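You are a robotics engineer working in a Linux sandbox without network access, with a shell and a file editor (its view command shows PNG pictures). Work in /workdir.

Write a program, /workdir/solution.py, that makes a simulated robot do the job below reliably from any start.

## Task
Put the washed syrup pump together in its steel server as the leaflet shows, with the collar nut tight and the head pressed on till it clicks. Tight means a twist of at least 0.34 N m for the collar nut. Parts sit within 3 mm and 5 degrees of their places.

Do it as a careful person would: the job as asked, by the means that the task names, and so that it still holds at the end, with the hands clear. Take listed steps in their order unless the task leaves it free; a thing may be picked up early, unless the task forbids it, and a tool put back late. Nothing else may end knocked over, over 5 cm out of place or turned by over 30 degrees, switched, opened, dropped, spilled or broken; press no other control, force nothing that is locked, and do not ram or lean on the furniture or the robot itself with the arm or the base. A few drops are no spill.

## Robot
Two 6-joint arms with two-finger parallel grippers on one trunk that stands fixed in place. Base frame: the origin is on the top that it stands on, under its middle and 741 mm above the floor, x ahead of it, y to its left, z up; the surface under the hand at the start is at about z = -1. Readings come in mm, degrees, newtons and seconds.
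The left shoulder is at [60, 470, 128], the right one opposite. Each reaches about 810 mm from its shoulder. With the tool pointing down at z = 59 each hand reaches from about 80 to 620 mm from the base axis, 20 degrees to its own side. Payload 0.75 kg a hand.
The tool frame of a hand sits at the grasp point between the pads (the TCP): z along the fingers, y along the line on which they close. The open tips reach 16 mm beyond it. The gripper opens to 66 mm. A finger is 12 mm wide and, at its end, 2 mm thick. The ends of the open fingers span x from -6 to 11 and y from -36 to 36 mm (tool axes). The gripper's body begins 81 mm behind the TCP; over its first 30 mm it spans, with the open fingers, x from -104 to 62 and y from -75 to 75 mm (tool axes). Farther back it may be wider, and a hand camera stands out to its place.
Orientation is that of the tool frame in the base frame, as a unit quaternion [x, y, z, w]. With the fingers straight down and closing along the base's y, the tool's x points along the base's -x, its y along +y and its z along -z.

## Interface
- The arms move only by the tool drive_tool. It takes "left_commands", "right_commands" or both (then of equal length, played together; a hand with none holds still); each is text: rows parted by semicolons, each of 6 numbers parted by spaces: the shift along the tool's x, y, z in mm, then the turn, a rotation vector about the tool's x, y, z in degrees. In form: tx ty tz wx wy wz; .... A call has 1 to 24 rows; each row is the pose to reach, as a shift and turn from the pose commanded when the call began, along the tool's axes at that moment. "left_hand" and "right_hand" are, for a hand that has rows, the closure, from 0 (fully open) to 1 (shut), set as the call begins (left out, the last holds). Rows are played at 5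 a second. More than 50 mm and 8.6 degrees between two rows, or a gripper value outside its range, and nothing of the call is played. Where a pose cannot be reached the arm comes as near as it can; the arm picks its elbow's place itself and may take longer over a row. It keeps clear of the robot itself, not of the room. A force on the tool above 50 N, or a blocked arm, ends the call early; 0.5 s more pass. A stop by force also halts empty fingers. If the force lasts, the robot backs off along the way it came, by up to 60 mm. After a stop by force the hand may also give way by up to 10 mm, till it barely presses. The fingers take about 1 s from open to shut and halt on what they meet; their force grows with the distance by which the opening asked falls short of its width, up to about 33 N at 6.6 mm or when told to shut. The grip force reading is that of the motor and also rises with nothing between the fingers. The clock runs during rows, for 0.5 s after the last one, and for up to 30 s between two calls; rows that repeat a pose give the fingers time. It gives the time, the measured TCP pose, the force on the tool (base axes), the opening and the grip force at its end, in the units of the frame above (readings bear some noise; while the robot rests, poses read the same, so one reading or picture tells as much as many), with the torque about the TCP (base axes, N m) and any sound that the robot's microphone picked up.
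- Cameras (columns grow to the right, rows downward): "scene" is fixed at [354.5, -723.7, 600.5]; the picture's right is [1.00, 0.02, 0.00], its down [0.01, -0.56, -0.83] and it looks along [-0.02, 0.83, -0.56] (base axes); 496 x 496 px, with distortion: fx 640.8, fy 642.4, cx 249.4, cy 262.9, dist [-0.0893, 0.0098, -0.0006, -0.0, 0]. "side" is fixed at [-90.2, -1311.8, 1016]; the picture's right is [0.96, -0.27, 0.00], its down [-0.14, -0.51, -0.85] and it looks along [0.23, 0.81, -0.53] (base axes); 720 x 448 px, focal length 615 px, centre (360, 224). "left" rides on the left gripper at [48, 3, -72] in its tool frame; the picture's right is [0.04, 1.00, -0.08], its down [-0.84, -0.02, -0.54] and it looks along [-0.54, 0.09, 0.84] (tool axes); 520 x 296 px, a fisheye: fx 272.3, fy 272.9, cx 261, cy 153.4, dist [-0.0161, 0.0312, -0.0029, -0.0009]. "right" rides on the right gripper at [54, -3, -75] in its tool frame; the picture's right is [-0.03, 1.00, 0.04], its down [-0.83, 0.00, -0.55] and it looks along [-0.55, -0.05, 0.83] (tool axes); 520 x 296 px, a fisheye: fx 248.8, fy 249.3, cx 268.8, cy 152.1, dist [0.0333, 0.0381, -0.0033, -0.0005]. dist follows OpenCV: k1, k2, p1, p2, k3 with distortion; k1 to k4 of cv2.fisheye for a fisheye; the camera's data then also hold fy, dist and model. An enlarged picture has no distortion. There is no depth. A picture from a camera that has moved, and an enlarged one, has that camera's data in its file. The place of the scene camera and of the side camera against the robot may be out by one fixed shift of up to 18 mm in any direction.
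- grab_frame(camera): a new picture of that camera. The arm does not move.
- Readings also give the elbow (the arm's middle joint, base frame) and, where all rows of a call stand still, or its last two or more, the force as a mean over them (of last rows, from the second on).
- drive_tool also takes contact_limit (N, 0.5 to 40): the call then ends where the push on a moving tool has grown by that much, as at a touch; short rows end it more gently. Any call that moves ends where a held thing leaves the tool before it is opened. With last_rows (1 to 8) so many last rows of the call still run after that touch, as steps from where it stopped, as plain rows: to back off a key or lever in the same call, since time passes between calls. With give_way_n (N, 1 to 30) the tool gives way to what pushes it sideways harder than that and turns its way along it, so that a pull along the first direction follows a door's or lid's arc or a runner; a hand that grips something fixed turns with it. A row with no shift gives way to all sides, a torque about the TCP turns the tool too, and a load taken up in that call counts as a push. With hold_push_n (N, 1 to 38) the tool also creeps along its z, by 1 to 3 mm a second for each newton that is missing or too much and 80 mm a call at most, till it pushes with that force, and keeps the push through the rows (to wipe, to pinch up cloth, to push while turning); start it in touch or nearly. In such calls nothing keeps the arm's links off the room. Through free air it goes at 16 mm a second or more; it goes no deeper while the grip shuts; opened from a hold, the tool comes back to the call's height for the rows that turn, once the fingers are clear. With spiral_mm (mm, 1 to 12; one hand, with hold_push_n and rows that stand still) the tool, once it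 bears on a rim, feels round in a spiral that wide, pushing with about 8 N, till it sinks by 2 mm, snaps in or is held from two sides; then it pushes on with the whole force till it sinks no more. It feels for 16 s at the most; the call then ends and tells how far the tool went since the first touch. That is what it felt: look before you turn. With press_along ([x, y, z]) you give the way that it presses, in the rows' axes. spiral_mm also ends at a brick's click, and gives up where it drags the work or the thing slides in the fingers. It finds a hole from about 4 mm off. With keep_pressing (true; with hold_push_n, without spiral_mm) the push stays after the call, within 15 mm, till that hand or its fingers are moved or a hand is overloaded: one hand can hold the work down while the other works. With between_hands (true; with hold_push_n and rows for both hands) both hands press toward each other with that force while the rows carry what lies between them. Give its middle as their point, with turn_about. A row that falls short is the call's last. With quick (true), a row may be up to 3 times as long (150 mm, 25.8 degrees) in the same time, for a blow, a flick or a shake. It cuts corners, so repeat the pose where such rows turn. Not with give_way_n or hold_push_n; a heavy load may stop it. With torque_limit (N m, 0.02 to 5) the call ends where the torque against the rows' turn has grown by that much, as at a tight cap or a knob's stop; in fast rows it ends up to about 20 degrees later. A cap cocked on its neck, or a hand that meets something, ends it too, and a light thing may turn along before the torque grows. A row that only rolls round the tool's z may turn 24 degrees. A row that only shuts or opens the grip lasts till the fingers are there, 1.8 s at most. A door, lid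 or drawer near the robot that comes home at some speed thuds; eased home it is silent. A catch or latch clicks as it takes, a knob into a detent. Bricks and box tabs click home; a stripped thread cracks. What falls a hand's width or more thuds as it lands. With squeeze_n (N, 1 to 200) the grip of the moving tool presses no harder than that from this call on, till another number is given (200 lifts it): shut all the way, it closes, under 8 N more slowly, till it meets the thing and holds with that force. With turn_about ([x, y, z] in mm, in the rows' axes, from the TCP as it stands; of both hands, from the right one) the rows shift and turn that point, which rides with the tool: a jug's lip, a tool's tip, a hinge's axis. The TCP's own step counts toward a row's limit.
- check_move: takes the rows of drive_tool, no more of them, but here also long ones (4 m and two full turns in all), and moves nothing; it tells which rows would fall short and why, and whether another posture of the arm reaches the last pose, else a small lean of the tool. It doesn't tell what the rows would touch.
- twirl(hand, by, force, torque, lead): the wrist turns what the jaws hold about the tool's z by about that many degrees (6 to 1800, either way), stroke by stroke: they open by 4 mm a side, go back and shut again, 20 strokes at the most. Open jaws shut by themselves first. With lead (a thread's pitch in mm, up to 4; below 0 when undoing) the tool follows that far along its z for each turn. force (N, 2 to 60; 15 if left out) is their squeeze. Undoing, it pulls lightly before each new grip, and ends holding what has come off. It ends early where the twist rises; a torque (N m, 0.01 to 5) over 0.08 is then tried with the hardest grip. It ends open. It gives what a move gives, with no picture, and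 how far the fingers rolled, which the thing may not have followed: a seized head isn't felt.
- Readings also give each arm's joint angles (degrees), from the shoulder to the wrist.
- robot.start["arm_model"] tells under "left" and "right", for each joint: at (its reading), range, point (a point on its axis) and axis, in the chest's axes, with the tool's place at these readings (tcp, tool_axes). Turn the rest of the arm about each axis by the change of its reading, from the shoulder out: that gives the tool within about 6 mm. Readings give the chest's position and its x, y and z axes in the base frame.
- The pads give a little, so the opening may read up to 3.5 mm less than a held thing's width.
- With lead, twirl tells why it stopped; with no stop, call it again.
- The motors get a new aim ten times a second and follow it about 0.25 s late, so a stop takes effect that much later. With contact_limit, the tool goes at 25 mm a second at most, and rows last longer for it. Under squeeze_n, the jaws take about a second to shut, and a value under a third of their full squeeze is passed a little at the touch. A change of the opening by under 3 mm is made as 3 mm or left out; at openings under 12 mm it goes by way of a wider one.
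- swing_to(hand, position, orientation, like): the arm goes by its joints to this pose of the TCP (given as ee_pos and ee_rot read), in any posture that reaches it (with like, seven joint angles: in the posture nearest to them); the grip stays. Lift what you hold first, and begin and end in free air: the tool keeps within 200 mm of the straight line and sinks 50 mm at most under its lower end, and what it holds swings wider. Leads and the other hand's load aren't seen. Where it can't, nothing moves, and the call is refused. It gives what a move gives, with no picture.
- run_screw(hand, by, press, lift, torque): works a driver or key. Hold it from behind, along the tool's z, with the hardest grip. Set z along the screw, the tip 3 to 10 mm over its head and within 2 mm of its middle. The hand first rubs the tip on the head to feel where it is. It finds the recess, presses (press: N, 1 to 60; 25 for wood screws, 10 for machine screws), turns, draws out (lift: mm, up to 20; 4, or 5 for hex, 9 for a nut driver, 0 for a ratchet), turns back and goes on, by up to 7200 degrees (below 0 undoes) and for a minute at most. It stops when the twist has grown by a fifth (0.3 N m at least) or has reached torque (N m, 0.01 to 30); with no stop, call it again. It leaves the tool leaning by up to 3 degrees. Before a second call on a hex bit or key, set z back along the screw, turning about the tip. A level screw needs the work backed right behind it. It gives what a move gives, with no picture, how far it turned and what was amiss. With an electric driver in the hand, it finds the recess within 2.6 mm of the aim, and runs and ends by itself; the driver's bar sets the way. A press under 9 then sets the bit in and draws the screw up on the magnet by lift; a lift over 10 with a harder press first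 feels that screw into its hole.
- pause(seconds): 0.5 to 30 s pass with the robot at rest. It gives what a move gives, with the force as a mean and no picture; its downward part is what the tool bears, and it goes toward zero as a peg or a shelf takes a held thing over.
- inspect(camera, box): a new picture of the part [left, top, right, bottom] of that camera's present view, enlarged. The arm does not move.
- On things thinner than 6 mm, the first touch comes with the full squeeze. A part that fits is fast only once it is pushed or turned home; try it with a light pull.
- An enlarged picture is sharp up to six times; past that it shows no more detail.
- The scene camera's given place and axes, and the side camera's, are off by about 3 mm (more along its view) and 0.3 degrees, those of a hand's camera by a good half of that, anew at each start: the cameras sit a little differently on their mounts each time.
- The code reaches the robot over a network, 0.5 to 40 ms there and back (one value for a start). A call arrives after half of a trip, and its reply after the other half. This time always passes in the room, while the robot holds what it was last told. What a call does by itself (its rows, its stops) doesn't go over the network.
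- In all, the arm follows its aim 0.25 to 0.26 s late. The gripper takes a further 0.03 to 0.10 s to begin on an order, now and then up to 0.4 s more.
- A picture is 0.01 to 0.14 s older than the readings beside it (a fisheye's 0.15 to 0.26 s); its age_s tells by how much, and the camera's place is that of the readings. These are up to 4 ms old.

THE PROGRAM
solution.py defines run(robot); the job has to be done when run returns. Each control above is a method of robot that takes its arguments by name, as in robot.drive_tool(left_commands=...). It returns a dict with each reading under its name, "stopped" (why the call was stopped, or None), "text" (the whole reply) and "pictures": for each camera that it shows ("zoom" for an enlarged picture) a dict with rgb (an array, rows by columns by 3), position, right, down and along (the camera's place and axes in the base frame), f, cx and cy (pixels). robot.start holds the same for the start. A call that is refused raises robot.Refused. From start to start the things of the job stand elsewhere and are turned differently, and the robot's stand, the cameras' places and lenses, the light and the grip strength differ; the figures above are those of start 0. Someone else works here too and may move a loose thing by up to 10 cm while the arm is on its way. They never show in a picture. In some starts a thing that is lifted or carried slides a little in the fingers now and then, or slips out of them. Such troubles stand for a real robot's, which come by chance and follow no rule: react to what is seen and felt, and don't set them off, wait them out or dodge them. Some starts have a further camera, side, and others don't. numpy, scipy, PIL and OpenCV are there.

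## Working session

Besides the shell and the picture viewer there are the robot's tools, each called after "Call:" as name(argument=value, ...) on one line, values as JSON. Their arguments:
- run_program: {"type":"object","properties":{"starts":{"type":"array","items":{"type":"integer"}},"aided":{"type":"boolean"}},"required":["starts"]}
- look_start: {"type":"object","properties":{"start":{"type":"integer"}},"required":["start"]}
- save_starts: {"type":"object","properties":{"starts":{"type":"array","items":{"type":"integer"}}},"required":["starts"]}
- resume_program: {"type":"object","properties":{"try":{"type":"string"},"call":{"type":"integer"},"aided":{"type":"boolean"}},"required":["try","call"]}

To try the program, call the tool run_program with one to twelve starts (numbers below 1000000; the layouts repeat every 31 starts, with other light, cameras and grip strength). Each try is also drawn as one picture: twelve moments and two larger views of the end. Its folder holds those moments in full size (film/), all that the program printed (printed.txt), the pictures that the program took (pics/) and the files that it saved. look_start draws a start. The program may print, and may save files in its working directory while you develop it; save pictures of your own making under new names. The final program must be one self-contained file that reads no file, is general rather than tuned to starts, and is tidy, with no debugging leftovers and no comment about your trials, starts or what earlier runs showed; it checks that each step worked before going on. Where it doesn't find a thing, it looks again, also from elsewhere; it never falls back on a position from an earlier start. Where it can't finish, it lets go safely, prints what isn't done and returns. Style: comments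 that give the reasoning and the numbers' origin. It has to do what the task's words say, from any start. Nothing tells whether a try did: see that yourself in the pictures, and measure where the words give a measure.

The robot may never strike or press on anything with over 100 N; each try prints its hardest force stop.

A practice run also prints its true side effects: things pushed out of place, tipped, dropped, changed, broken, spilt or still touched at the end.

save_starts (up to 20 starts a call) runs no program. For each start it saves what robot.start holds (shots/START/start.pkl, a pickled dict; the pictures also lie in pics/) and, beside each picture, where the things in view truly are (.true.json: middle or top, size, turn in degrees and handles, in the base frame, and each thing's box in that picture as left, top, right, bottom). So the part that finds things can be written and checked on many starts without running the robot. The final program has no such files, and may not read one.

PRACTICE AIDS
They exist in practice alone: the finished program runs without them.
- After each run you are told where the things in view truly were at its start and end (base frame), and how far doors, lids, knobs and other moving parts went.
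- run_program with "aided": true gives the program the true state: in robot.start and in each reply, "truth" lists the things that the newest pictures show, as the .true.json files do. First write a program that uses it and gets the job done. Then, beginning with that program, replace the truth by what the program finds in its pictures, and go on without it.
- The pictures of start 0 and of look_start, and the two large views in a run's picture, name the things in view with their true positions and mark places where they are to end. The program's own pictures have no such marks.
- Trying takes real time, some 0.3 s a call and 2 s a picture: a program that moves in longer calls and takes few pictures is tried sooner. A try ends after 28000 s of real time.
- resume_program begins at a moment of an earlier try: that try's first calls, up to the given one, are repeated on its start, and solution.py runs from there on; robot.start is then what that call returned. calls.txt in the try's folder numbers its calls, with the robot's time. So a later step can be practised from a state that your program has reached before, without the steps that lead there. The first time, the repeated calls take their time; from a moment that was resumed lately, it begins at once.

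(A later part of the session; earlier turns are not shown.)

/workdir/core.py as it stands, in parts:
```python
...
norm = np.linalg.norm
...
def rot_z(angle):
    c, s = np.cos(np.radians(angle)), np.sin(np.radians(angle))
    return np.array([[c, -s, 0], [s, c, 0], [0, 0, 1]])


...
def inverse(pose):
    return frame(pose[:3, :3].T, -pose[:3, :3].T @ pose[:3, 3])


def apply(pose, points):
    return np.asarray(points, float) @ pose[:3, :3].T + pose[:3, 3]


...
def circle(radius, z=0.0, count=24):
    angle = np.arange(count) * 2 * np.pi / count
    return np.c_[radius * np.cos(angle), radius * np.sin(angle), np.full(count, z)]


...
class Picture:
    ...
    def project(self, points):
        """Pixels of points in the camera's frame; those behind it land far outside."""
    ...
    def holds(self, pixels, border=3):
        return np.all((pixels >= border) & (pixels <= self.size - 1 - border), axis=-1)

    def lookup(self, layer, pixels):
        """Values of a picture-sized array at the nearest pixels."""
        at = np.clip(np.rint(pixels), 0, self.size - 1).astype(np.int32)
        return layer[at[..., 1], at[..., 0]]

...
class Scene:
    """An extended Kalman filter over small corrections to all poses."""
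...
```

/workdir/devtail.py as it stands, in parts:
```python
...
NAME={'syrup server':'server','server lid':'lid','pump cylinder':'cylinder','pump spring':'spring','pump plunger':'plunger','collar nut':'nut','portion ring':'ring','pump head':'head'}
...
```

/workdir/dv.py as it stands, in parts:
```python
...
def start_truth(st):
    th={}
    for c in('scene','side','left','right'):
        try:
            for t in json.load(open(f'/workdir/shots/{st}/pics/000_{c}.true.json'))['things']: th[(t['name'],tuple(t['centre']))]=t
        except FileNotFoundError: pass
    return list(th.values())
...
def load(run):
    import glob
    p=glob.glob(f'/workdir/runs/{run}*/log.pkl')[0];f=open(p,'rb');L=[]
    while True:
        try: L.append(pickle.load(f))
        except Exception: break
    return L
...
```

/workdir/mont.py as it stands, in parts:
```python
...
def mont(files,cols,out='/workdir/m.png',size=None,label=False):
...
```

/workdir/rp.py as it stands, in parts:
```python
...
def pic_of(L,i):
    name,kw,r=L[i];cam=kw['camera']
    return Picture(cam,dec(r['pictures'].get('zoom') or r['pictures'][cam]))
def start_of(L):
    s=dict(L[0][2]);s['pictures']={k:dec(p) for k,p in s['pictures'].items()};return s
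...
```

```bash
cd /workdir && cat src/p7_job.py devtail.py dv.py rp.py build.py mont.py; for f in e4 e8 e9 e10; do echo "--- $f"; cat $f.py; done
```

```text
# ---------------------------------------------------------------------------------------------
# The job
# ---------------------------------------------------------------------------------------------

def report(*words):
    print(*words)


class Job:
    """Looks, takes and seats the parts one by one."""

    def __init__(self, robot):
        self.robot, self.scene = robot, Scene(robot.start)
        self.arms = {hand: Arm(robot, self.scene, hand) for hand in HANDS}
        self.plan = Planner(self.scene)
        self.lenses = {camera: Picture(camera, data) for camera, data in robot.start["pictures"].items()}
        for hand in HANDS:
            self.scene.see(self.lenses[hand], hand)

    # ----- looking -----

    def zoom(self, camera, points, margin=8):
        """An enlarged picture that holds these points, or None if the camera does not see them."""
        lens = self.lenses[camera]
        pixels = lens.project(apply(inverse(self.scene.eye(lens)), points))
        pixels = pixels[lens.holds(pixels, -25)]
        if not len(pixels):
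            return None
        middle = (pixels.min(axis=0) + pixels.max(axis=0)) / 2
        half = max(np.ptp(pixels, axis=0).max() / 2 + margin, lens.size[0] / 12)   # sharp up to six times
        low, high = np.maximum(middle - half, 0), np.minimum(middle + half, lens.size)
        reply = self.robot.inspect(camera=camera, box=[int(v) for v in (*low, *high)])
        return Picture(camera, reply["pictures"]["zoom"])

    def see_all(self, picture, first=()):
        """Fit the named parts and then all others that show, the plainest first."""
        counts = {name: len(self.scene.samples(picture, name, self.scene.state)[1]) for name in self.scene.parent}
        order = sorted(counts, key=lambda name: (name.endswith(("ball", "spring")), name not in first, -counts[name]))
        return {name: self.scene.see(picture, name) for name in order if counts[name] >= 20 or name in first}

    def look(self, camera, *names, points=None, margin=10):
        if points is None:
            points = np.vstack([self.scene.points(name, shape_of(name).skin) for name in names])
        picture = self.zoom(camera, points, margin)
        return dict.fromkeys(names, Fit()) if picture is None else self.see_all(picture, names)

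    def look_wide(self, camera, *names):
        return self.see_all(Picture(camera, self.robot.grab_frame(camera=camera)["pictures"][camera]), names)

    # ----- moving -----

    def travel(self, arm, goal):
        legs = self.plan.route(arm.hand, goal)
        for leg in legs:
            if leg is legs[-1] or norm(step_between(arm.pose, leg[-1])) > 3:
                stopped = arm.follow([self.scene.joints_at(arm.hand, pose) for pose in leg], rest=1 + 2 * (leg is legs[-1]))
                if stopped:
                    raise Trouble(stopped)

    def park(self, arm):
        side = np.sign(SHOULDER[arm.hand][1])
        self.travel(arm, frame(pointing_down(side * 25, 10), SHOULDER[arm.hand] + (220, side * 100, 170)))

    # ----- taking -----

    def take(self, name, arm, yaw, lean):
        scene, grasp = self.scene, grasp_of(name)

        def goal(back=0.0):
            pose = self.plan.tool_at(name, scene.pose(name)[:3, 3], yaw, lean)
            return shifted(pose, -back * pose[:3, 2])

        arm.grip(self.plan.opening_for(name))
        above = goal(self.plan.BACK_OFF + 30)
        self.travel(arm, self.plan.within_reach(arm.hand, shifted(above, max(0, 135 - above[2, 3]) * UP)))
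        self.look_wide(arm.hand, name)
        arm.glide(goal(self.plan.BACK_OFF))
        if not self.look(arm.hand, name)[name]:
            raise Trouble(f"the {name} is not where it was")
        arm.glide(goal(12), step=15)
        pad = (PAD_X, 0, grasp.depth)
        arm.settle(goal(6), pad, np.array([1.5, 1.5, 2, 2, 2, 3]))
        arm.settle(goal(), pad, np.array([1.0, 1.0, 1.0, 2, 2, 3]))
        arm.grip(0, grasp.force)
        report(name, "gripped", arm.opening, arm.reply[arm.hand + "_grasp_force"], arm.miss(goal(), pad))
        if not -4.5 < arm.opening - grasp.width * scene.scale < 2:
            raise Trouble(f"the fingers missed the {name}")
        held = inverse(arm.pose) @ scene.pose(name)
        middle = grasp.height * scene.scale * UP
        held[1, 3] -= apply(held, middle)[1]   # the fingers centre it
        scene.put(name, arm.hand, held, [1.2, 0.3, 1.2, 1.2, 2.5, 1.5], middle)
        arm.glide(shifted(arm.pose, 35 * UP), step=12)
        self.look(arm.hand, name)

    # ----- seating -----

    def holding(self, arm, name, place, yaw):
        """The tool's pose at which the part in the hand stands upright with its foot at the place."""
        held = self.scene.relative(name)
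        up = held[:3, 2]   # in tool axes
        ahead = unit(np.cross((0, 1, 0), up))
        axes = rot_z(yaw) @ np.array([ahead, np.cross(up, ahead), up])
        return frame(axes, place - axes @ held[:3, 3])

    def lean_and_twist(self, arm, name):
        """The tool's lean when the held part is upright, and the part's yaw less the tool's."""
        axes = self.holding(arm, name, np.zeros(3), 0)[:3, :3]
        return np.degrees(np.arcsin(axes[0, 2])), heading(axes @ self.scene.relative(name)[:3, 0])

    def recheck_grip(self, arm, name):
        """A carried part may have slid: doubt its place in the fingers, and look."""
        middle = grasp_of(name).height * self.scene.scale * UP
        self.scene.loosen(name, [1.0, 0.1, 1.0, 0.7, 2.0, 1.0], middle)
        return self.look(arm.hand, name)[name]

    def let_go(self, arm, name):
        arm.grip(20 if name == "inlet ball" else self.plan.opening_for(name))

    def shaken(self, turn=1.0):
        """After a touch, the seated parts may lie anywhere within their play."""
        for name, play, pivot in (("server", [1, 1, 0, 0, 0, turn], 0), ("lid", [0.3, 0.3, 0, 0, 0, 0.4], 0),
                                  ("cylinder", [0.2, 0.2, 0, 0, 0, 0], 0), ("ring", [0.4, 0.4, 0, 0, 0, 0], 0),
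                                  ("plunger", [0.3, 0.3, 0.3, 1.5, 1.5, 0], 45)):
            if name == "server" or self.scene.parent.get(name) == SEATS[name].parent:
                self.scene.loosen(name, play, pivot * UP)

    def press(self, arm, force, travel, until=lambda: False):
        """Push straight down till the force is read twice running."""
        start, firm = arm.pose, 0
        for _ in range(40):
            lack = force - arm.reply[arm.hand + "_force"][2]
            firm = firm + 1 if lack < 0 else 0
            if firm == 2 or until() or start[2, 3] - arm.pose[2, 3] > travel:
                break
            # The soft arm veers and tips under load, so half of that is taken back each time.
            step = 0.5 * step_between(arm.pose, start)
            step[2] = -np.clip(lack / 3, 1, 3)
            arm.play([nudged(arm.command, step)] * 3)
            report("  press", step_between(start, arm.pose), arm.reply[arm.hand + "_force"], [l for l in arm.reply["text"].split("\n") if "sound" in l.lower() or "click" in l.lower()])
        return firm == 2

    def relax(self, arm):
        arm.play([forward(arm.hand, arm.q + arm.lead(arm.q, 0))] * 2)

    def set_down(self, name, arm, spot, yaw):
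        scene = self.scene
        self.travel(arm, self.holding(arm, name, spot + 25 * UP, yaw))
        self.recheck_grip(arm, name)
        foot = scene.relative(name)[:3, 3]
        goal = self.holding(arm, name, np.r_[spot[:2], scene.table], yaw)
        if arm.glide(shifted(goal, 5 * UP), step=10, contact_limit=12):
            raise Trouble(f"something is in the way of the {name}")
        arm.settle(shifted(goal, 2 * UP), foot, np.array([3, 3, 1, 1, 1, 4.0]))
        arm.glide(goal, free=False)
        pose = scene.pose(name)
        self.let_go(arm, name)
        scene.put(name, "table", frame(rot_z(heading(pose[:, 0])), (*pose[:2, 3], 0)), [2, 2, 0, 0, 0, 3])
        arm.glide(shifted(arm.pose, -self.plan.BACK_OFF * arm.pose[:3, 2]), step=15)
        self.look(arm.hand, name)
        arm.glide(shifted(arm.pose, 40 * UP))

    def look_at_seat(self, camera, name):
        mouth = SEATS[name].mouth
        top = shape_of(mouth).height
        points = np.vstack([self.scene.points(name, shape_of(name).skin),
                            self.scene.points(mouth, shape_of(mouth).skin[shape_of(mouth).skin[:, 2] > top - 25])])
        return self.look(camera, name, mouth, points=points, margin=14)

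    def seat(self, name, arm):
        scene, plan, seat = self.scene, self.plan, SEATS[name]
        cost, yaw = plan.place_yaw(arm.hand, name, *self.lean_and_twist(arm, name))

        def goal(place):
            square = wrap(heading(scene.pose("server")[:, 0]) - self.lean_and_twist(arm, name)[1] - yaw, 90)
            return self.holding(arm, name, place, yaw + square * (name in ("lid", "head")))

        def lip():
            return apply(scene.relative(name), seat.lip * UP)

        ahead = rot_z(yaw)[:, 0]
        aside = {"lid": 0, "nut": 40, "head": 35, "ring": 25}.get(name, 12)
        hover = goal(plan.entry_place(name, 16 + seat.lip))
        self.travel(arm, plan.within_reach(arm.hand, shifted(hover, aside * ahead)))
        self.shaken()
        self.recheck_grip(arm, name)
        self.look_wide(arm.hand, seat.mouth)
        self.look_at_seat(arm.hand, name)
        arm.glide(goal(plan.entry_place(name, 12 + seat.lip)), step=15)
        arm.glide(goal(plan.entry_place(name, 5)), step=10)
        slack = np.array([0.5, 0.5, 1.5, 1, 1, 1 if name in ("lid", "head") else 5])
        for _ in range(2):
            self.look_at_seat(arm.hand, name)
            self.look_at_seat("scene", name)
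            arm.settle(goal(plan.entry_place(name, 3)), lip(), slack)
        report(name, "above", arm.miss(goal(plan.entry_place(name, 3)), lip()))
        depth = (plan.entry_place(name) - plan.release_place(name))[2]
        for down in sorted({*np.arange(5, depth - 3, 20), depth}) if depth > 0 else ():
            place = plan.entry_place(name) + down / depth * (plan.release_place(name) - plan.entry_place(name))
            stopped = arm.glide(goal(place), step=6, free=False, contact_limit=7)
            report(name, "down", round(down), arm.miss(goal(place), lip()), arm.reply[arm.hand + "_force"], stopped and stopped[:40])
            if stopped:
                break
        self.look_at_seat(arm.hand, name)

    def release(self, name, arm):
        scene, seat = self.scene, SEATS[name]
        yaw = heading((inverse(scene.pose(seat.parent)) @ scene.pose(name))[:, 0])
        self.let_go(arm, name)
        scene.put(name, seat.parent, frame(rot_z(yaw), seat.rest * UP), [0.5, 0.5, 3, 1.5, 1.5, 2])
        arm.glide(shifted(arm.pose, 30 * UP), step=12)
        arm.glide(shifted(arm.pose, -25 * arm.pose[:3, 2]), step=20)
        self.look_wide(arm.hand, name)
        self.look(arm.hand, name)
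        report(name, "rests", step_between(scene.nominal[name], scene.relative(name)))

    def fetch(self, name):
        """Get a part into a hand that can seat it."""
        way = self.plan.direct(name)
        if way is None:
            way, spot, yaw = self.plan.relay(name)
            report(name, "relay", way, spot, yaw)
            self.make_room(way[0])
            self.take(name, self.arms[way[0]], *way[1:])
            self.set_down(name, self.arms[way[0]], spot, yaw)
            way = self.plan.direct(name)
        report(name, "way", way)
        self.make_room(way[0])
        self.take(name, self.arms[way[0]], *way[1:])
        return self.arms[way[0]]

    def make_room(self, hand):
        other = self.arms[HANDS[hand == "left"]]
        if abs(other.pose[1, 3]) < 540:
            self.park(other)

    # ----- the nut -----

    def swing(self, arm, by, step, sink=0.0, **options):
        """Turn the tool about the neck's axis."""
        axis, start = frame(position=self.scene.points("lid", 30 * UP)), arm.pose
        poses = [axis @ frame(rot_z(by * share), -sink * share * UP) @ inverse(axis) @ start
                 for share in np.linspace(0, 1, int(abs(by) / step) + 2)[1:]]
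        return arm.follow([self.scene.joints_at(arm.hand, pose) for pose in poses], **options)

    def regrip_nut(self, arm, yaw, lean):
        scene = self.scene
        arm.grip(FULL_OPENING)
        scene.loosen("nut", [0.1, 0.1, 1, 0.2, 0.2, 0])
        scene.loosen("plunger", [0.2, 0.2, 0.5, 0.4, 0.4, 0])
        scene.loosen("server", [1, 1, 0, 0, 0, 3])
        self.swing(arm, wrap(yaw - heading(-arm.pose[:, 0]) - 90) + 90, 8)
        self.look(arm.hand, "nut", margin=40)
        arm.settle(self.plan.tool_at("nut", scene.pose("nut")[:3, 3], yaw, lean),
                   (PAD_X, 0, GRASPS["nut"].depth), np.array([0.8, 0.8, 1.5, 1, 1, 5]))
        arm.grip(0)

    def tighten(self, arm):
        lean, first, last = self.plan.stroke(arm.hand)
        report("stroke", lean, first, last)
        for _ in range(int(5 * 360 / (first - last))):
            self.regrip_nut(arm, first, lean)
            if self.swing(arm, last - first, 4, sink=0.3 + 2 * (first - last) / 360, free=False, torque_limit=0.2):
                break
        self.regrip_nut(arm, min(first, (first + last) / 2 + 20), lean)
        top = arm.pose[2, 3]
        self.press(arm, 8, 4)
        # The command creeps on, whatever the tool does, and winds up the soft wrist.
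        axis = arm.command @ inverse(arm.pose) @ frame(position=self.scene.points("lid", 30 * UP))
        twists = []
        while len(twists) < 24 and max(twists, default=0) < 0.52:
            sink = np.clip((9 - arm.reply[arm.hand + "_force"][2]) / 5, -1, 1) * (top - arm.pose[2, 3] < 6)
            arm.play([axis @ frame(rot_z(-1.5), -sink * UP) @ inverse(axis) @ arm.command] * 3)
            twists.append(arm.reply[arm.hand + "_moment"][2])
            report("  creep", arm.reply[arm.hand + "_force"], twists[-1], round(top - arm.pose[2, 3], 1))
        report("twists", self.scene.relative("nut")[:3, 3])
        self.relax(arm)
        report("relaxed", arm.reply[arm.hand + "_force"], arm.reply[arm.hand + "_moment"])
        arm.grip(FULL_OPENING)
        self.shaken(turn=3 + 0.5 * len(twists))
# ---- dev only ----
import pickle, sys, time, os
sys.path.insert(0, '/workdir')
np.set_printoptions(precision=2, suppress=True, linewidth=200)
class Logged:
    def __init__(s, robot):
        s.robot, s.start, s.Refused, s.n = robot, robot.start, robot.Refused, 0
        s.f = open('log.pkl', 'wb'); s.last = robot.start; s.put('start', {}, robot.start)
    def put(s, name, kw, r):
        r = dict(r)
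        if r.get('pictures'):
            r['pictures'] = {k: dict(p, rgb=cv2.imencode('.png', np.asarray(p['rgb']))[1]) for k, p in r['pictures'].items()}
        pickle.dump((name, kw, r), s.f); s.f.flush()
    def __getattr__(s, name):
        def call(**kw):
            s.n += 1
            try: r = getattr(s.robot, name)(**kw)
            except s.Refused as e:
                s.put(name, kw, {'refused': str(e)}); raise
            s.put(name, kw, r); s.last = r
            return r
        return call

NAME={'syrup server':'server','server lid':'lid','pump cylinder':'cylinder','pump spring':'spring','pump plunger':'plunger','collar nut':'nut','portion ring':'ring','pump head':'head'}
def aid(job):
    """places from the truth instead of the survey"""
    th=job.robot.start['truth'];sc=job.scene;balls=['inlet ball','outlet ball']
    s=[t['size'][1]/93.1 for t in th if t['name']=='pump head'];s=s[0] if s else 1
    for t in th:
        n=NAME.get(t['name']) or (balls.pop(0) if t['name']=='valve ball' and balls else None)
        c=np.array(t['centre'],float);yaw=t['yaw']
        if n=='head': c=c+rot_z(yaw)@[0,24*s,0];yaw-=90
        if n: sc.put(n,'table',frame(rot_z(yaw),(c[0],c[1],0)),[1,1,0,0,0,1])
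        elif t['name']=='leaflet':
            R=rot_z(yaw+90);job.plan.clutter.append(Wedge(frame(R,np.r_[c[:2],t['foot_top_z'][0]]-R[:,0]*t['size'][1]/2),t['size'][0]))
        else:
            w,d=t['size'][:2];R=rot_z(yaw);r=min(w,d)/2
            for k in np.linspace(-1,1,int(max(w,d)/r)):
                p=c+k*R@([w/2-r,0,0] if w>d else [0,d/2-r,0]);job.plan.clutter.append(Post(p[0],p[1],r*1.2,t['foot_top_z'][1]))
def tr(job,name):
    k={v:k for k,v in NAME.items()}.get(name,'valve ball')
    return [(t['centre'],t['yaw'],t['tilt'],t['foot_top_z']) for t in job.robot.last.get('truth',[]) if t['name']==k]
_see_all=Job.see_all
def see_all(self,picture,first=()):
    r=_see_all(self,picture,first);n=self.robot.n
    print(f'  #{n}',picture.camera[0],file=open('fits.txt','a'),end=' ');print(' '.join(f"{k[:3]}:{100*f.share:.0f}/{f.surprise:.1f}{'' if f else '!'}" for k,f in r.items() if f.samples or k in first),file=open('fits.txt','a'))
    im=picture.rgb.copy()
    for k in r:
        o,P,N,c=self.scene.samples(picture,k,self.scene.state)
        if not len(P): continue
        u=picture.project(P);d,f=picture.nearest_edge(u,N,2.0)
        for a,ok in zip(u,f&(abs(d)<1.3)): cv2.circle(im,tuple(int(v) for v in np.round(a*8)),7,((0,255,0) if r[k] else (255,255,0)) if ok else (255,0,255),-1,cv2.LINE_AA,3)
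    cv2.imwrite(f'v{n:04d}.jpg',im[...,::-1],[1,92])
    return r
Job.see_all=see_all
def save(job,tag):
    """checkpoint for resume_program"""
    arms={h:{k:v for k,v in a.__dict__.items() if k not in('robot','scene','reply')} for h,a in job.arms.items()}
    rest={k:v for k,v in job.__dict__.items() if k not in('robot','scene','arms','plan')}
    plan={k:v for k,v in job.plan.__dict__.items() if k not in('scene',)}
    def flat(o):
        if isinstance(o,(Wedge,Post,Picture)): return ('@',type(o).__name__,{k:flat(v) for k,v in o.__dict__.items()})
        if isinstance(o,list): return [flat(x) for x in o]
        if isinstance(o,dict): return {k:flat(v) for k,v in o.items()}
        return o
    pickle.dump(flat(dict(scene=job.scene.__dict__,arms=arms,rest=rest,plan=plan)),open(f'ck_{tag}.pkl','wb'))
    print('CK',tag,'call',job.robot.n)
def restore(robot,path):
    def un(o):
        if isinstance(o,tuple) and len(o)==3 and isinstance(o[0],str) and o[0]=='@':
            x=globals()[o[1]].__new__(globals()[o[1]]);x.__dict__.update(un(o[2]));return x
        if isinstance(o,list): return [un(x) for x in o]
        if isinstance(o,dict): return {k:un(v) for k,v in o.items()}
        return o
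    import glob
    d=un(pickle.load(open(glob.glob('/workdir/runs/'+path)[0],'rb')))
    job=Job.__new__(Job);job.robot=Logged(robot);job.scene=Scene.__new__(Scene);job.scene.__dict__.update(d['scene'])
    job.arms={}
    for h,v in d['arms'].items():
        a=Arm.__new__(Arm);a.__dict__.update(v,robot=job.robot,scene=job.scene,reply=robot.start);job.arms[h]=a
    job.plan=Planner(job.scene);job.plan.__dict__.update(d['plan']);job.__dict__.update(d['rest'])
    return job

def refind(job):
    sc=job.scene
    for cam in ('scene',):
        job.robot.grab_frame(camera=cam)
        for t in job.robot.last['truth']:
            n=NAME.get(t['name']);c=np.array(t['centre'],float);yaw=t['yaw']
            if t['name']=='valve ball':
                bs=[b for b in('inlet ball','outlet ball') if sc.parent.get(b)=='table']
                n=min(bs,key=lambda b:norm(sc.pose(b)[:2,3]-c[:2])) if bs and c[2]<12 else None
            if n=='head': c=c+rot_z(yaw)@[0,24*sc.scale,0];yaw-=90
            if n and sc.parent.get(n)=='table' and norm(sc.pose(n)[:2,3]-c[:2])>8:
                print('REFOUND',n,c);sc.put(n,'table',frame(rot_z(yaw),(c[0],c[1],0)),[3,3,0,0,0,2])
def fetch(job,name):
    for _ in range(3):
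        try: return job.fetch(name)
        except Trouble as e:
            print('TROUBLE',e)
            for a in job.arms.values():
                if a.pose[2,3]<150: a.grip(66);a.glide(job.plan.within_reach(a.hand,shifted(a.pose,90*UP)))
            refind(job)
from core import *
import pickle,json,time
from mont import mont
np.set_printoptions(precision=3,suppress=True,linewidth=200)
NAME={'syrup server':'server','server lid':'lid','pump cylinder':'cylinder','pump spring':'spring','pump plunger':'plunger','collar nut':'nut','portion ring':'ring','pump head':'head'}
def true_parts(things):
    out={};s=[t['size'][0]/93.3 if 0 else t['size'][1]/93.3 for t in things if t['name']=='pump head'];s=s[0] if s else 1
    balls=['inlet ball','outlet ball']
    for t in things:
        n=NAME.get(t['name']) or (balls.pop(0) if t['name']=='valve ball' and balls else None)
        if not n: continue
        c=np.array(t['centre'],float);yaw=t['yaw']
        if n=='head': c=c+rot_z(yaw)@[0,24*s,0];yaw-=90
        out[n]=(c[0],c[1],yaw,t['foot_top_z'][0],t['tilt'])
    return out
def start_truth(st):
    th={}
    for c in('scene','side','left','right'):
        try:
            for t in json.load(open(f'/workdir/shots/{st}/pics/000_{c}.true.json'))['things']: th[(t['name'],tuple(t['centre']))]=t
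        except FileNotFoundError: pass
    return list(th.values())
def draw(sc,pic,names,k=1,im=None):
    im=cv2.resize(pic.rgb,None,fx=k,fy=k,interpolation=cv2.INTER_CUBIC) if im is None else im
    for n in names:
        o,P,N,c=sc.samples(pic,n,sc.state)
        if not len(P): continue
        u=pic.project(P);d,f=pic.nearest_edge(u,N,2.0)
        for a,ok in zip(u,f&(abs(d)<1.3)):
            cv2.circle(im,tuple(int(v) for v in np.round(((a+0.5)*k-0.5)*8)),7,(0,255,0) if ok else (255,0,255),-1,cv2.LINE_AA,3)
    return im
def load(run):
    import glob
    p=glob.glob(f'/workdir/runs/{run}*/log.pkl')[0];f=open(p,'rb');L=[]
    while True:
        try: L.append(pickle.load(f))
        except Exception: break
    return L
def dec(p): return p if p['rgb'].ndim==3 else dict(p,rgb=cv2.imdecode(p['rgb'],cv2.IMREAD_COLOR))
"""replay a logged run through the filter, up to a call"""
from dv import *
def pic_of(L,i):
    name,kw,r=L[i];cam=kw['camera']
    return Picture(cam,dec(r['pictures'].get('zoom') or r['pictures'][cam]))
def start_of(L):
    s=dict(L[0][2]);s['pictures']={k:dec(p) for k,p in s['pictures'].items()};return s
def state_at(L,i):
    j=i
    while 'left_ee_pos' not in L[j][2]: j-=1
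    return L[j][2]
import glob,sys
def core(): return ''.join(open(f).read() for f in sorted(glob.glob('/workdir/src/p*.py')))
open('/workdir/core.py','w').write(core())
if len(sys.argv)>1:
    tail='' if sys.argv[1]=='final' else '\n\n'+open('/workdir/devtail.py').read()+'\n'+open(sys.argv[1]).read()
    open('/workdir/solution.py','w').write(core()+tail)
import sys
from PIL import Image, ImageDraw
def mont(files,cols,out='/workdir/m.png',size=None,label=False):
    ims=[Image.open(f).convert('RGB') if isinstance(f,str) else Image.fromarray(f) for f in files]
    if size: ims=[m.resize((size,int(m.height*size/m.width)),Image.LANCZOS) for m in ims]
    w=max(m.width for m in ims);h=max(m.height for m in ims)
    W=Image.new('RGB',(w*cols,h*((len(ims)+cols-1)//cols)))
    d=ImageDraw.Draw(W)
    for i,m in enumerate(ims):
        W.paste(m,((i%cols)*w,(i//cols)*h))
        if label: d.text(((i%cols)*w+3,(i//cols)*h+3),label[i] if isinstance(label,list) else files[i][-40:],fill=(255,255,0))
    W.save(out)
if __name__=='__main__':
    mont(sys.argv[3:],int(sys.argv[1]),size=int(sys.argv[2]) or None,label=True)
--- e4
def run(robot):
    job=Job(Logged(robot));aid(job);sc=job.scene
    for name in PARTS[1:7]:
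        a=fetch(job,name);job.seat(name,a)
        if name=='nut': save(job,'nut');break
        job.release(name,a);print('TRUE',tr(job,name),tr(job,'server'));save(job,name.replace(' ',''))
--- e8
def run(robot):
    job=restore(robot,'017*/ck_spring.pkl');sc=job.scene;pl=job.plan;h='right'
    for name in PARTS[5:]:
        a=fetch(job,name)
        if name=='head': save(job,'headheld');SEATS['head'].release=97
        job.seat(name,a)
        if name=='head': break
        if name=='plunger': job.press(a,15,12);job.relax(a)
        if name=='nut':
            a.grip(66);sc.put('nut','lid',frame(position=25.5*UP),[.3,.3,1,1,1,0])
            job.tighten(a);a.glide(shifted(a.pose,75*UP),15);a.glide(shifted(a.pose,-25*a.pose[:3,2]));job.look_wide(h,'lid','nut')
        else: job.release(name,a)
        print('TRUE',tr(job,name),tr(job,'lid'),tr(job,'plunger'));save(job,name.replace(' ',''))
    save(job,'headon')
    job.press(a,30,25,lambda:'click' in a.reply['text'].lower());job.robot.grab_frame(camera='scene');print(tr(job,'head'),tr(job,'plunger'))
    job.relax(a);job.release('head',a);print(tr(job,'head'),tr(job,'plunger'))
--- e9
def run(robot):
    job=restore(robot,'022*/ck_headon.pkl');sc=job.scene;pl=job.plan;h='right';a=job.arms[h]
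    job.press(a,40,45,lambda:'click' in a.reply['text'].lower());job.robot.grab_frame(camera='scene');print(tr(job,'head'),tr(job,'plunger'))
    job.relax(a);job.release('head',a);print(tr(job,'head'),tr(job,'plunger'));job.look('scene','head','plunger')
--- e10
class Wall:
    def distance(s,p): return np.minimum(p[:,2]-110,np.maximum(440-p[:,0],p[:,2]-285))
def run(robot):
    job=Job(Logged(robot));sc=job.scene;job.plan.clutter=[Wall()];R=job.robot
    for h in HANDS: job.park(job.arms[h])
    R.grab_frame(camera='scene')
    for h in HANDS:
        s=1 if h=='left' else -1
        for x,y,yaw,lean in[(290,470,0,0),(450,450,0,8),(330,210,0,12),(400,250,-60,20),(200,200,0,-6)]:
            job.travel(job.arms[h],frame(pointing_down(s*yaw,lean),(x,s*y,335)));R.grab_frame(camera=h)
        job.park(job.arms[h])
    R.grab_frame(camera='scene')
```

```bash
cd /workdir && sed -i "s#p=glob.glob(f'/workdir/runs/{run}\*/log.pkl')\[0\]#p=sorted(glob.glob(f'/workdir/runs/{run}/log.pkl') or glob.glob(f'/workdir/runs/{run}*/log.pkl'))[0]#" dv.py && python3 build.py && cat > t20.py <<'E'
from rp import *
import sys
L=load(f'024_start{sys.argv[1]}')
ims=[]
for i,(n,kw,r) in enumerate(L):
    if n=='grab_frame': ims.append((i,pic_of(L,i)))
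print([(i,p.camera) for i,p in ims], L[-1][2].get('t'))
mont([p.rgb for i,p in ims[1:11]]+[cv2.resize(ims[0][1].rgb,(296,296))],3,label=[f'{i} {p.camera}' for i,p in ims[1:11]]+['scene'])
E
python3 t20.py 7; ls runs | tail -10
```

```text
[(6, 'scene'), (9, 'left'), (12, 'left'), (15, 'left'), (18, 'left'), (21, 'left'), (26, 'right'), (29, 'right'), (32, 'right'), (35, 'right'), (38, 'right'), (41, 'scene')] None
022_start0
023_start0
024_start1
024_start13
024_start16
024_start19
024_start3
024_start5
024_start7
024_start8
```

View /workdir/m.png

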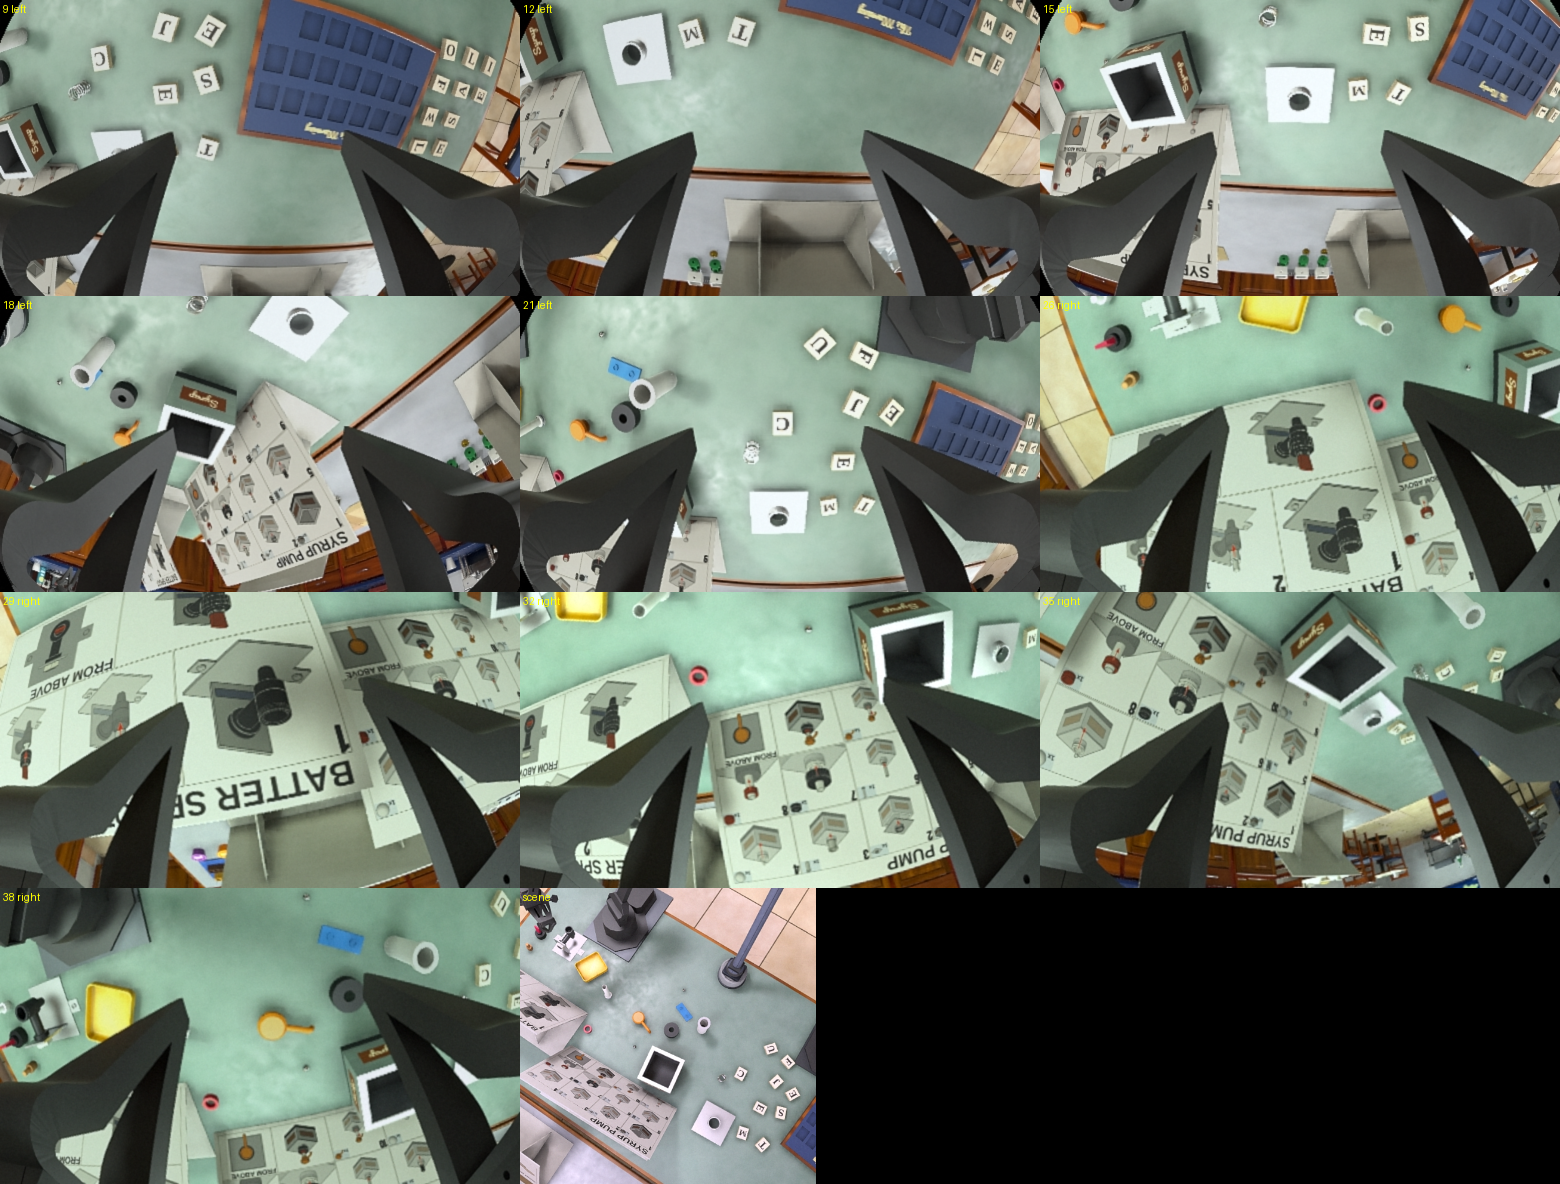

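```bash
cd /workdir && python3 t20.py 13 && cp m.png m2.png && python3 t20.py 19
```

```text
[(6, 'scene'), (9, 'left'), (12, 'left'), (15, 'left'), (18, 'left'), (21, 'left'), (26, 'right'), (29, 'right'), (32, 'right'), (35, 'right'), (38, 'right'), (41, 'scene')] None
[(6, 'scene'), (9, 'left'), (12, 'left'), (15, 'left'), (18, 'left'), (21, 'left'), (26, 'right'), (29, 'right'), (32, 'right'), (35, 'right'), (38, 'right'), (41, 'scene')] None
```

View /workdir/m2.png

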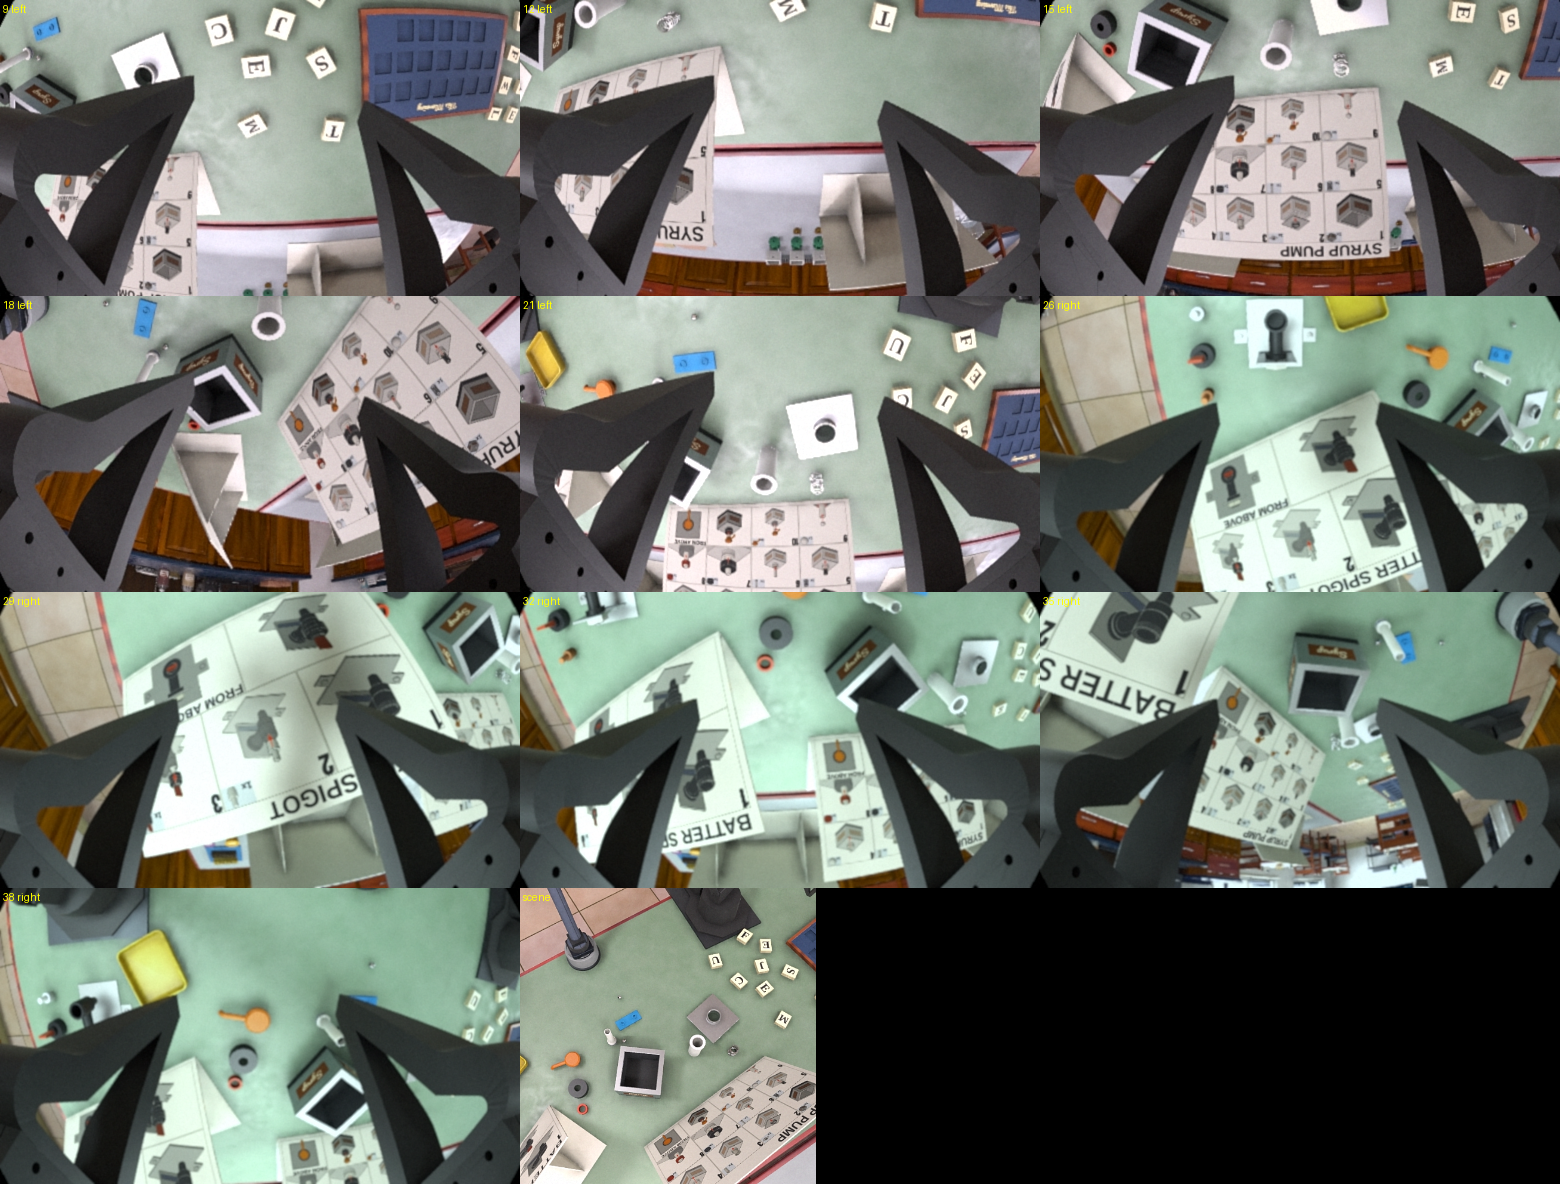

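View /workdir/m.png

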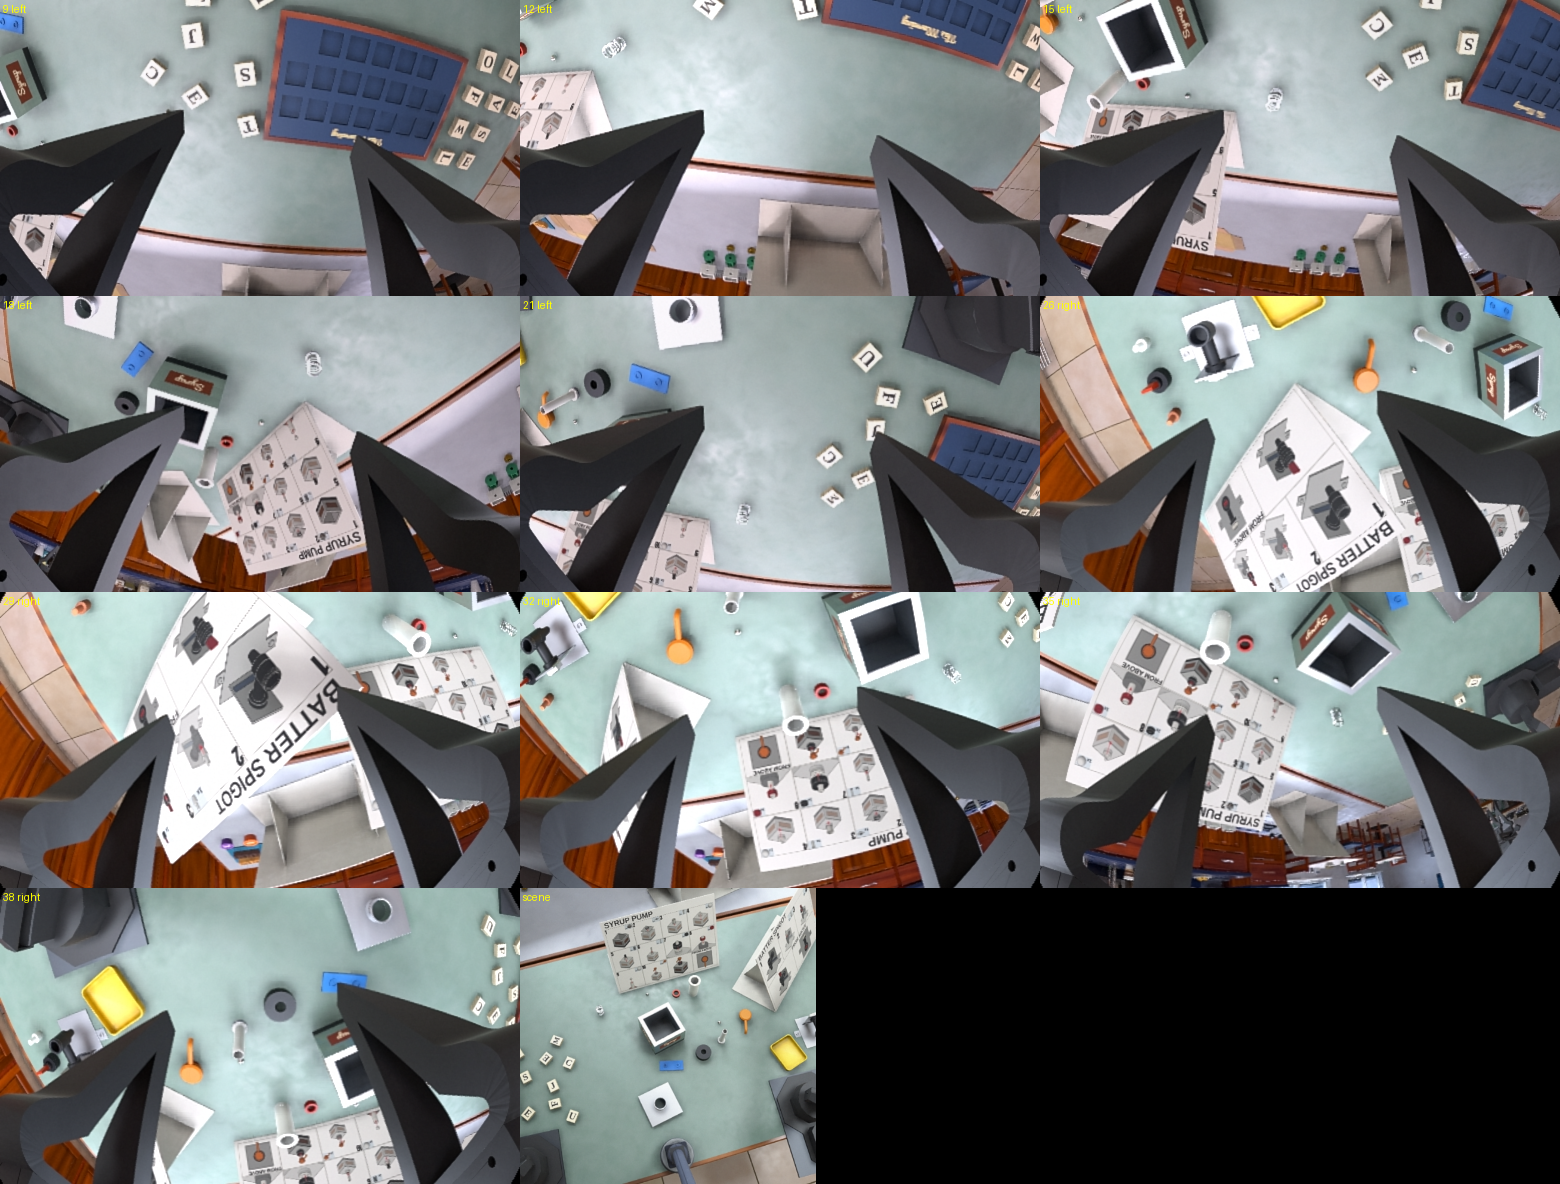

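```bash
cd /workdir && cat > t21.py <<'E'
from rp import *
import sys
# clearance between pump parts and clutter, over the saved layouts
from collections import defaultdict
def poly(t):
    w,d=t['size'][:2];R=rot_z(t['yaw'])[:2,:2]
    if t['name'] in('valve ball','pump cylinder','pump spring','pump plunger','collar nut','portion ring'): return circle(w/2)[:,:2]+t['centre'][:2]
    c=np.array([(-w,-d),(w,-d),(w,d),(-w,d),(-w,-d)])/2
    return np.vstack([np.linspace(a,b,40) for a,b in zip(c[:-1],c[1:])])@R.T+t['centre'][:2]
D=defaultdict(list);H=defaultdict(list)
for st in range(20):
    T=start_truth(st)
    P=[t for t in T if t['name'] in NAME or t['name']=='valve ball'];C=[t for t in T if t not in P]
    m=defaultdict(lambda:999)
    for a in P:
        for b in T:
            if b is a: continue
            k=b['name'] if b in C else 'PART';k='tile' if 'tile' in k else k
            m[k]=min(m[k],norm(poly(a)[:,None]-poly(b)[None],axis=2).min());H[k].append(b['size'][2])
    for k in m: D[k].append(int(m[k]))
    print(st,len(P),[(np.round(t['centre'][:2]).astype(int).tolist(),round(t['yaw']),round(t['size'][0])) for t in T if t['name']=='leaflet'])
for k in D: print(k,round(max(H[k])),sorted(D[k])[:10])
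E
python3 t21.py
```

```text
0 10 [([652, 49], -87, 391)]
1 10 [([638, 121], -82, 455)]
2 10 []
3 10 []
4 10 [([535, -428], -92, 452)]
5 10 []
6 10 [([554, -539], -90, 423), ([678, -65], -90, 423)]
7 10 []
8 10 []
9 10 []
10 10 []
11 10 [([670, -17], -86, 415)]
12 10 []
13 10 [([687, 132], -82, 435)]
14 0 []
15 9 [([509, -296], -90, 422)]
16 10 [([575, -388], -124, 388)]
17 10 [([556, -368], -90, 446), ([648, 199], -90, 446)]
18 10 []
19 10 []
PART 103 [2, 14, 17, 17, 18, 18, 20, 21, 21, 23]
ball rest 8 [18, 21, 25, 25, 26, 26, 26, 33, 33, 35]
leaflet 287 [16, 30, 39, 42, 49, 53, 54, 93, 97]
scrap tray 23 [25, 25, 36, 40, 57, 67, 104, 114, 122, 124]
tile 15 [27, 30, 33, 33, 37, 38, 41, 45, 64, 64]
letter board 18 [260, 303]
```

```bash
cd /workdir && cat > t22.py <<'E'
from rp import *
import sys
def views(st):
    L=load(f'024_start{st}');sc=Scene(start_of(L));out=[]
    for i,(n,kw,r) in enumerate(L):
        if n=='grab_frame': out.append(pic_of(L,i))
    return sc,out
ims=[]
for st in (1,5,13,19):
    sc,V=views(st)
    for k in (3,8,0):
        p=V[k]
        g=np.stack(np.meshgrid(np.arange(100,450,5),np.arange(-400,400,5),[-4]),-1).reshape(-1,3)
        u=p.project(apply(inverse(p.given),g));u=u[p.holds(u)]
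        lg=np.log(cv2.GaussianBlur(p.rgb.astype(np.float32),(0,0),1.2)+4)
        ch=np.dstack([lg[...,1]-lg[...,0],lg[...,1]-lg[...,2],lg[...,1]])
        med=np.median(p.lookup(ch,u),0);print(st,k,med)
        d=ch-med
        v=np.dstack([128-d[...,0]*600,128+d[...,2]*100,128-d[...,1]*600]).clip(0,255).astype(np.uint8)
        ims.append(v if k else cv2.resize(v,(296,296)))
mont(ims,3)
E
python3 t22.py
```

```text
1 3 [0.113 0.12  5.332]
1 8 [0.105 0.075 5.113]
1 0 [0.113 0.211 5.29 ]
5 3 [0.084 0.098 4.933]
5 8 [0.075 0.178 4.948]
5 0 [0.135 0.158 4.984]
13 3 [0.069 0.073 5.152]
13 8 [0.223 0.135 5.243]
13 0 [0.09  0.132 5.145]
19 3 [0.067 0.002 5.212]
19 8 [0.126 0.015 5.329]
19 0 [0.129 0.039 5.135]
```

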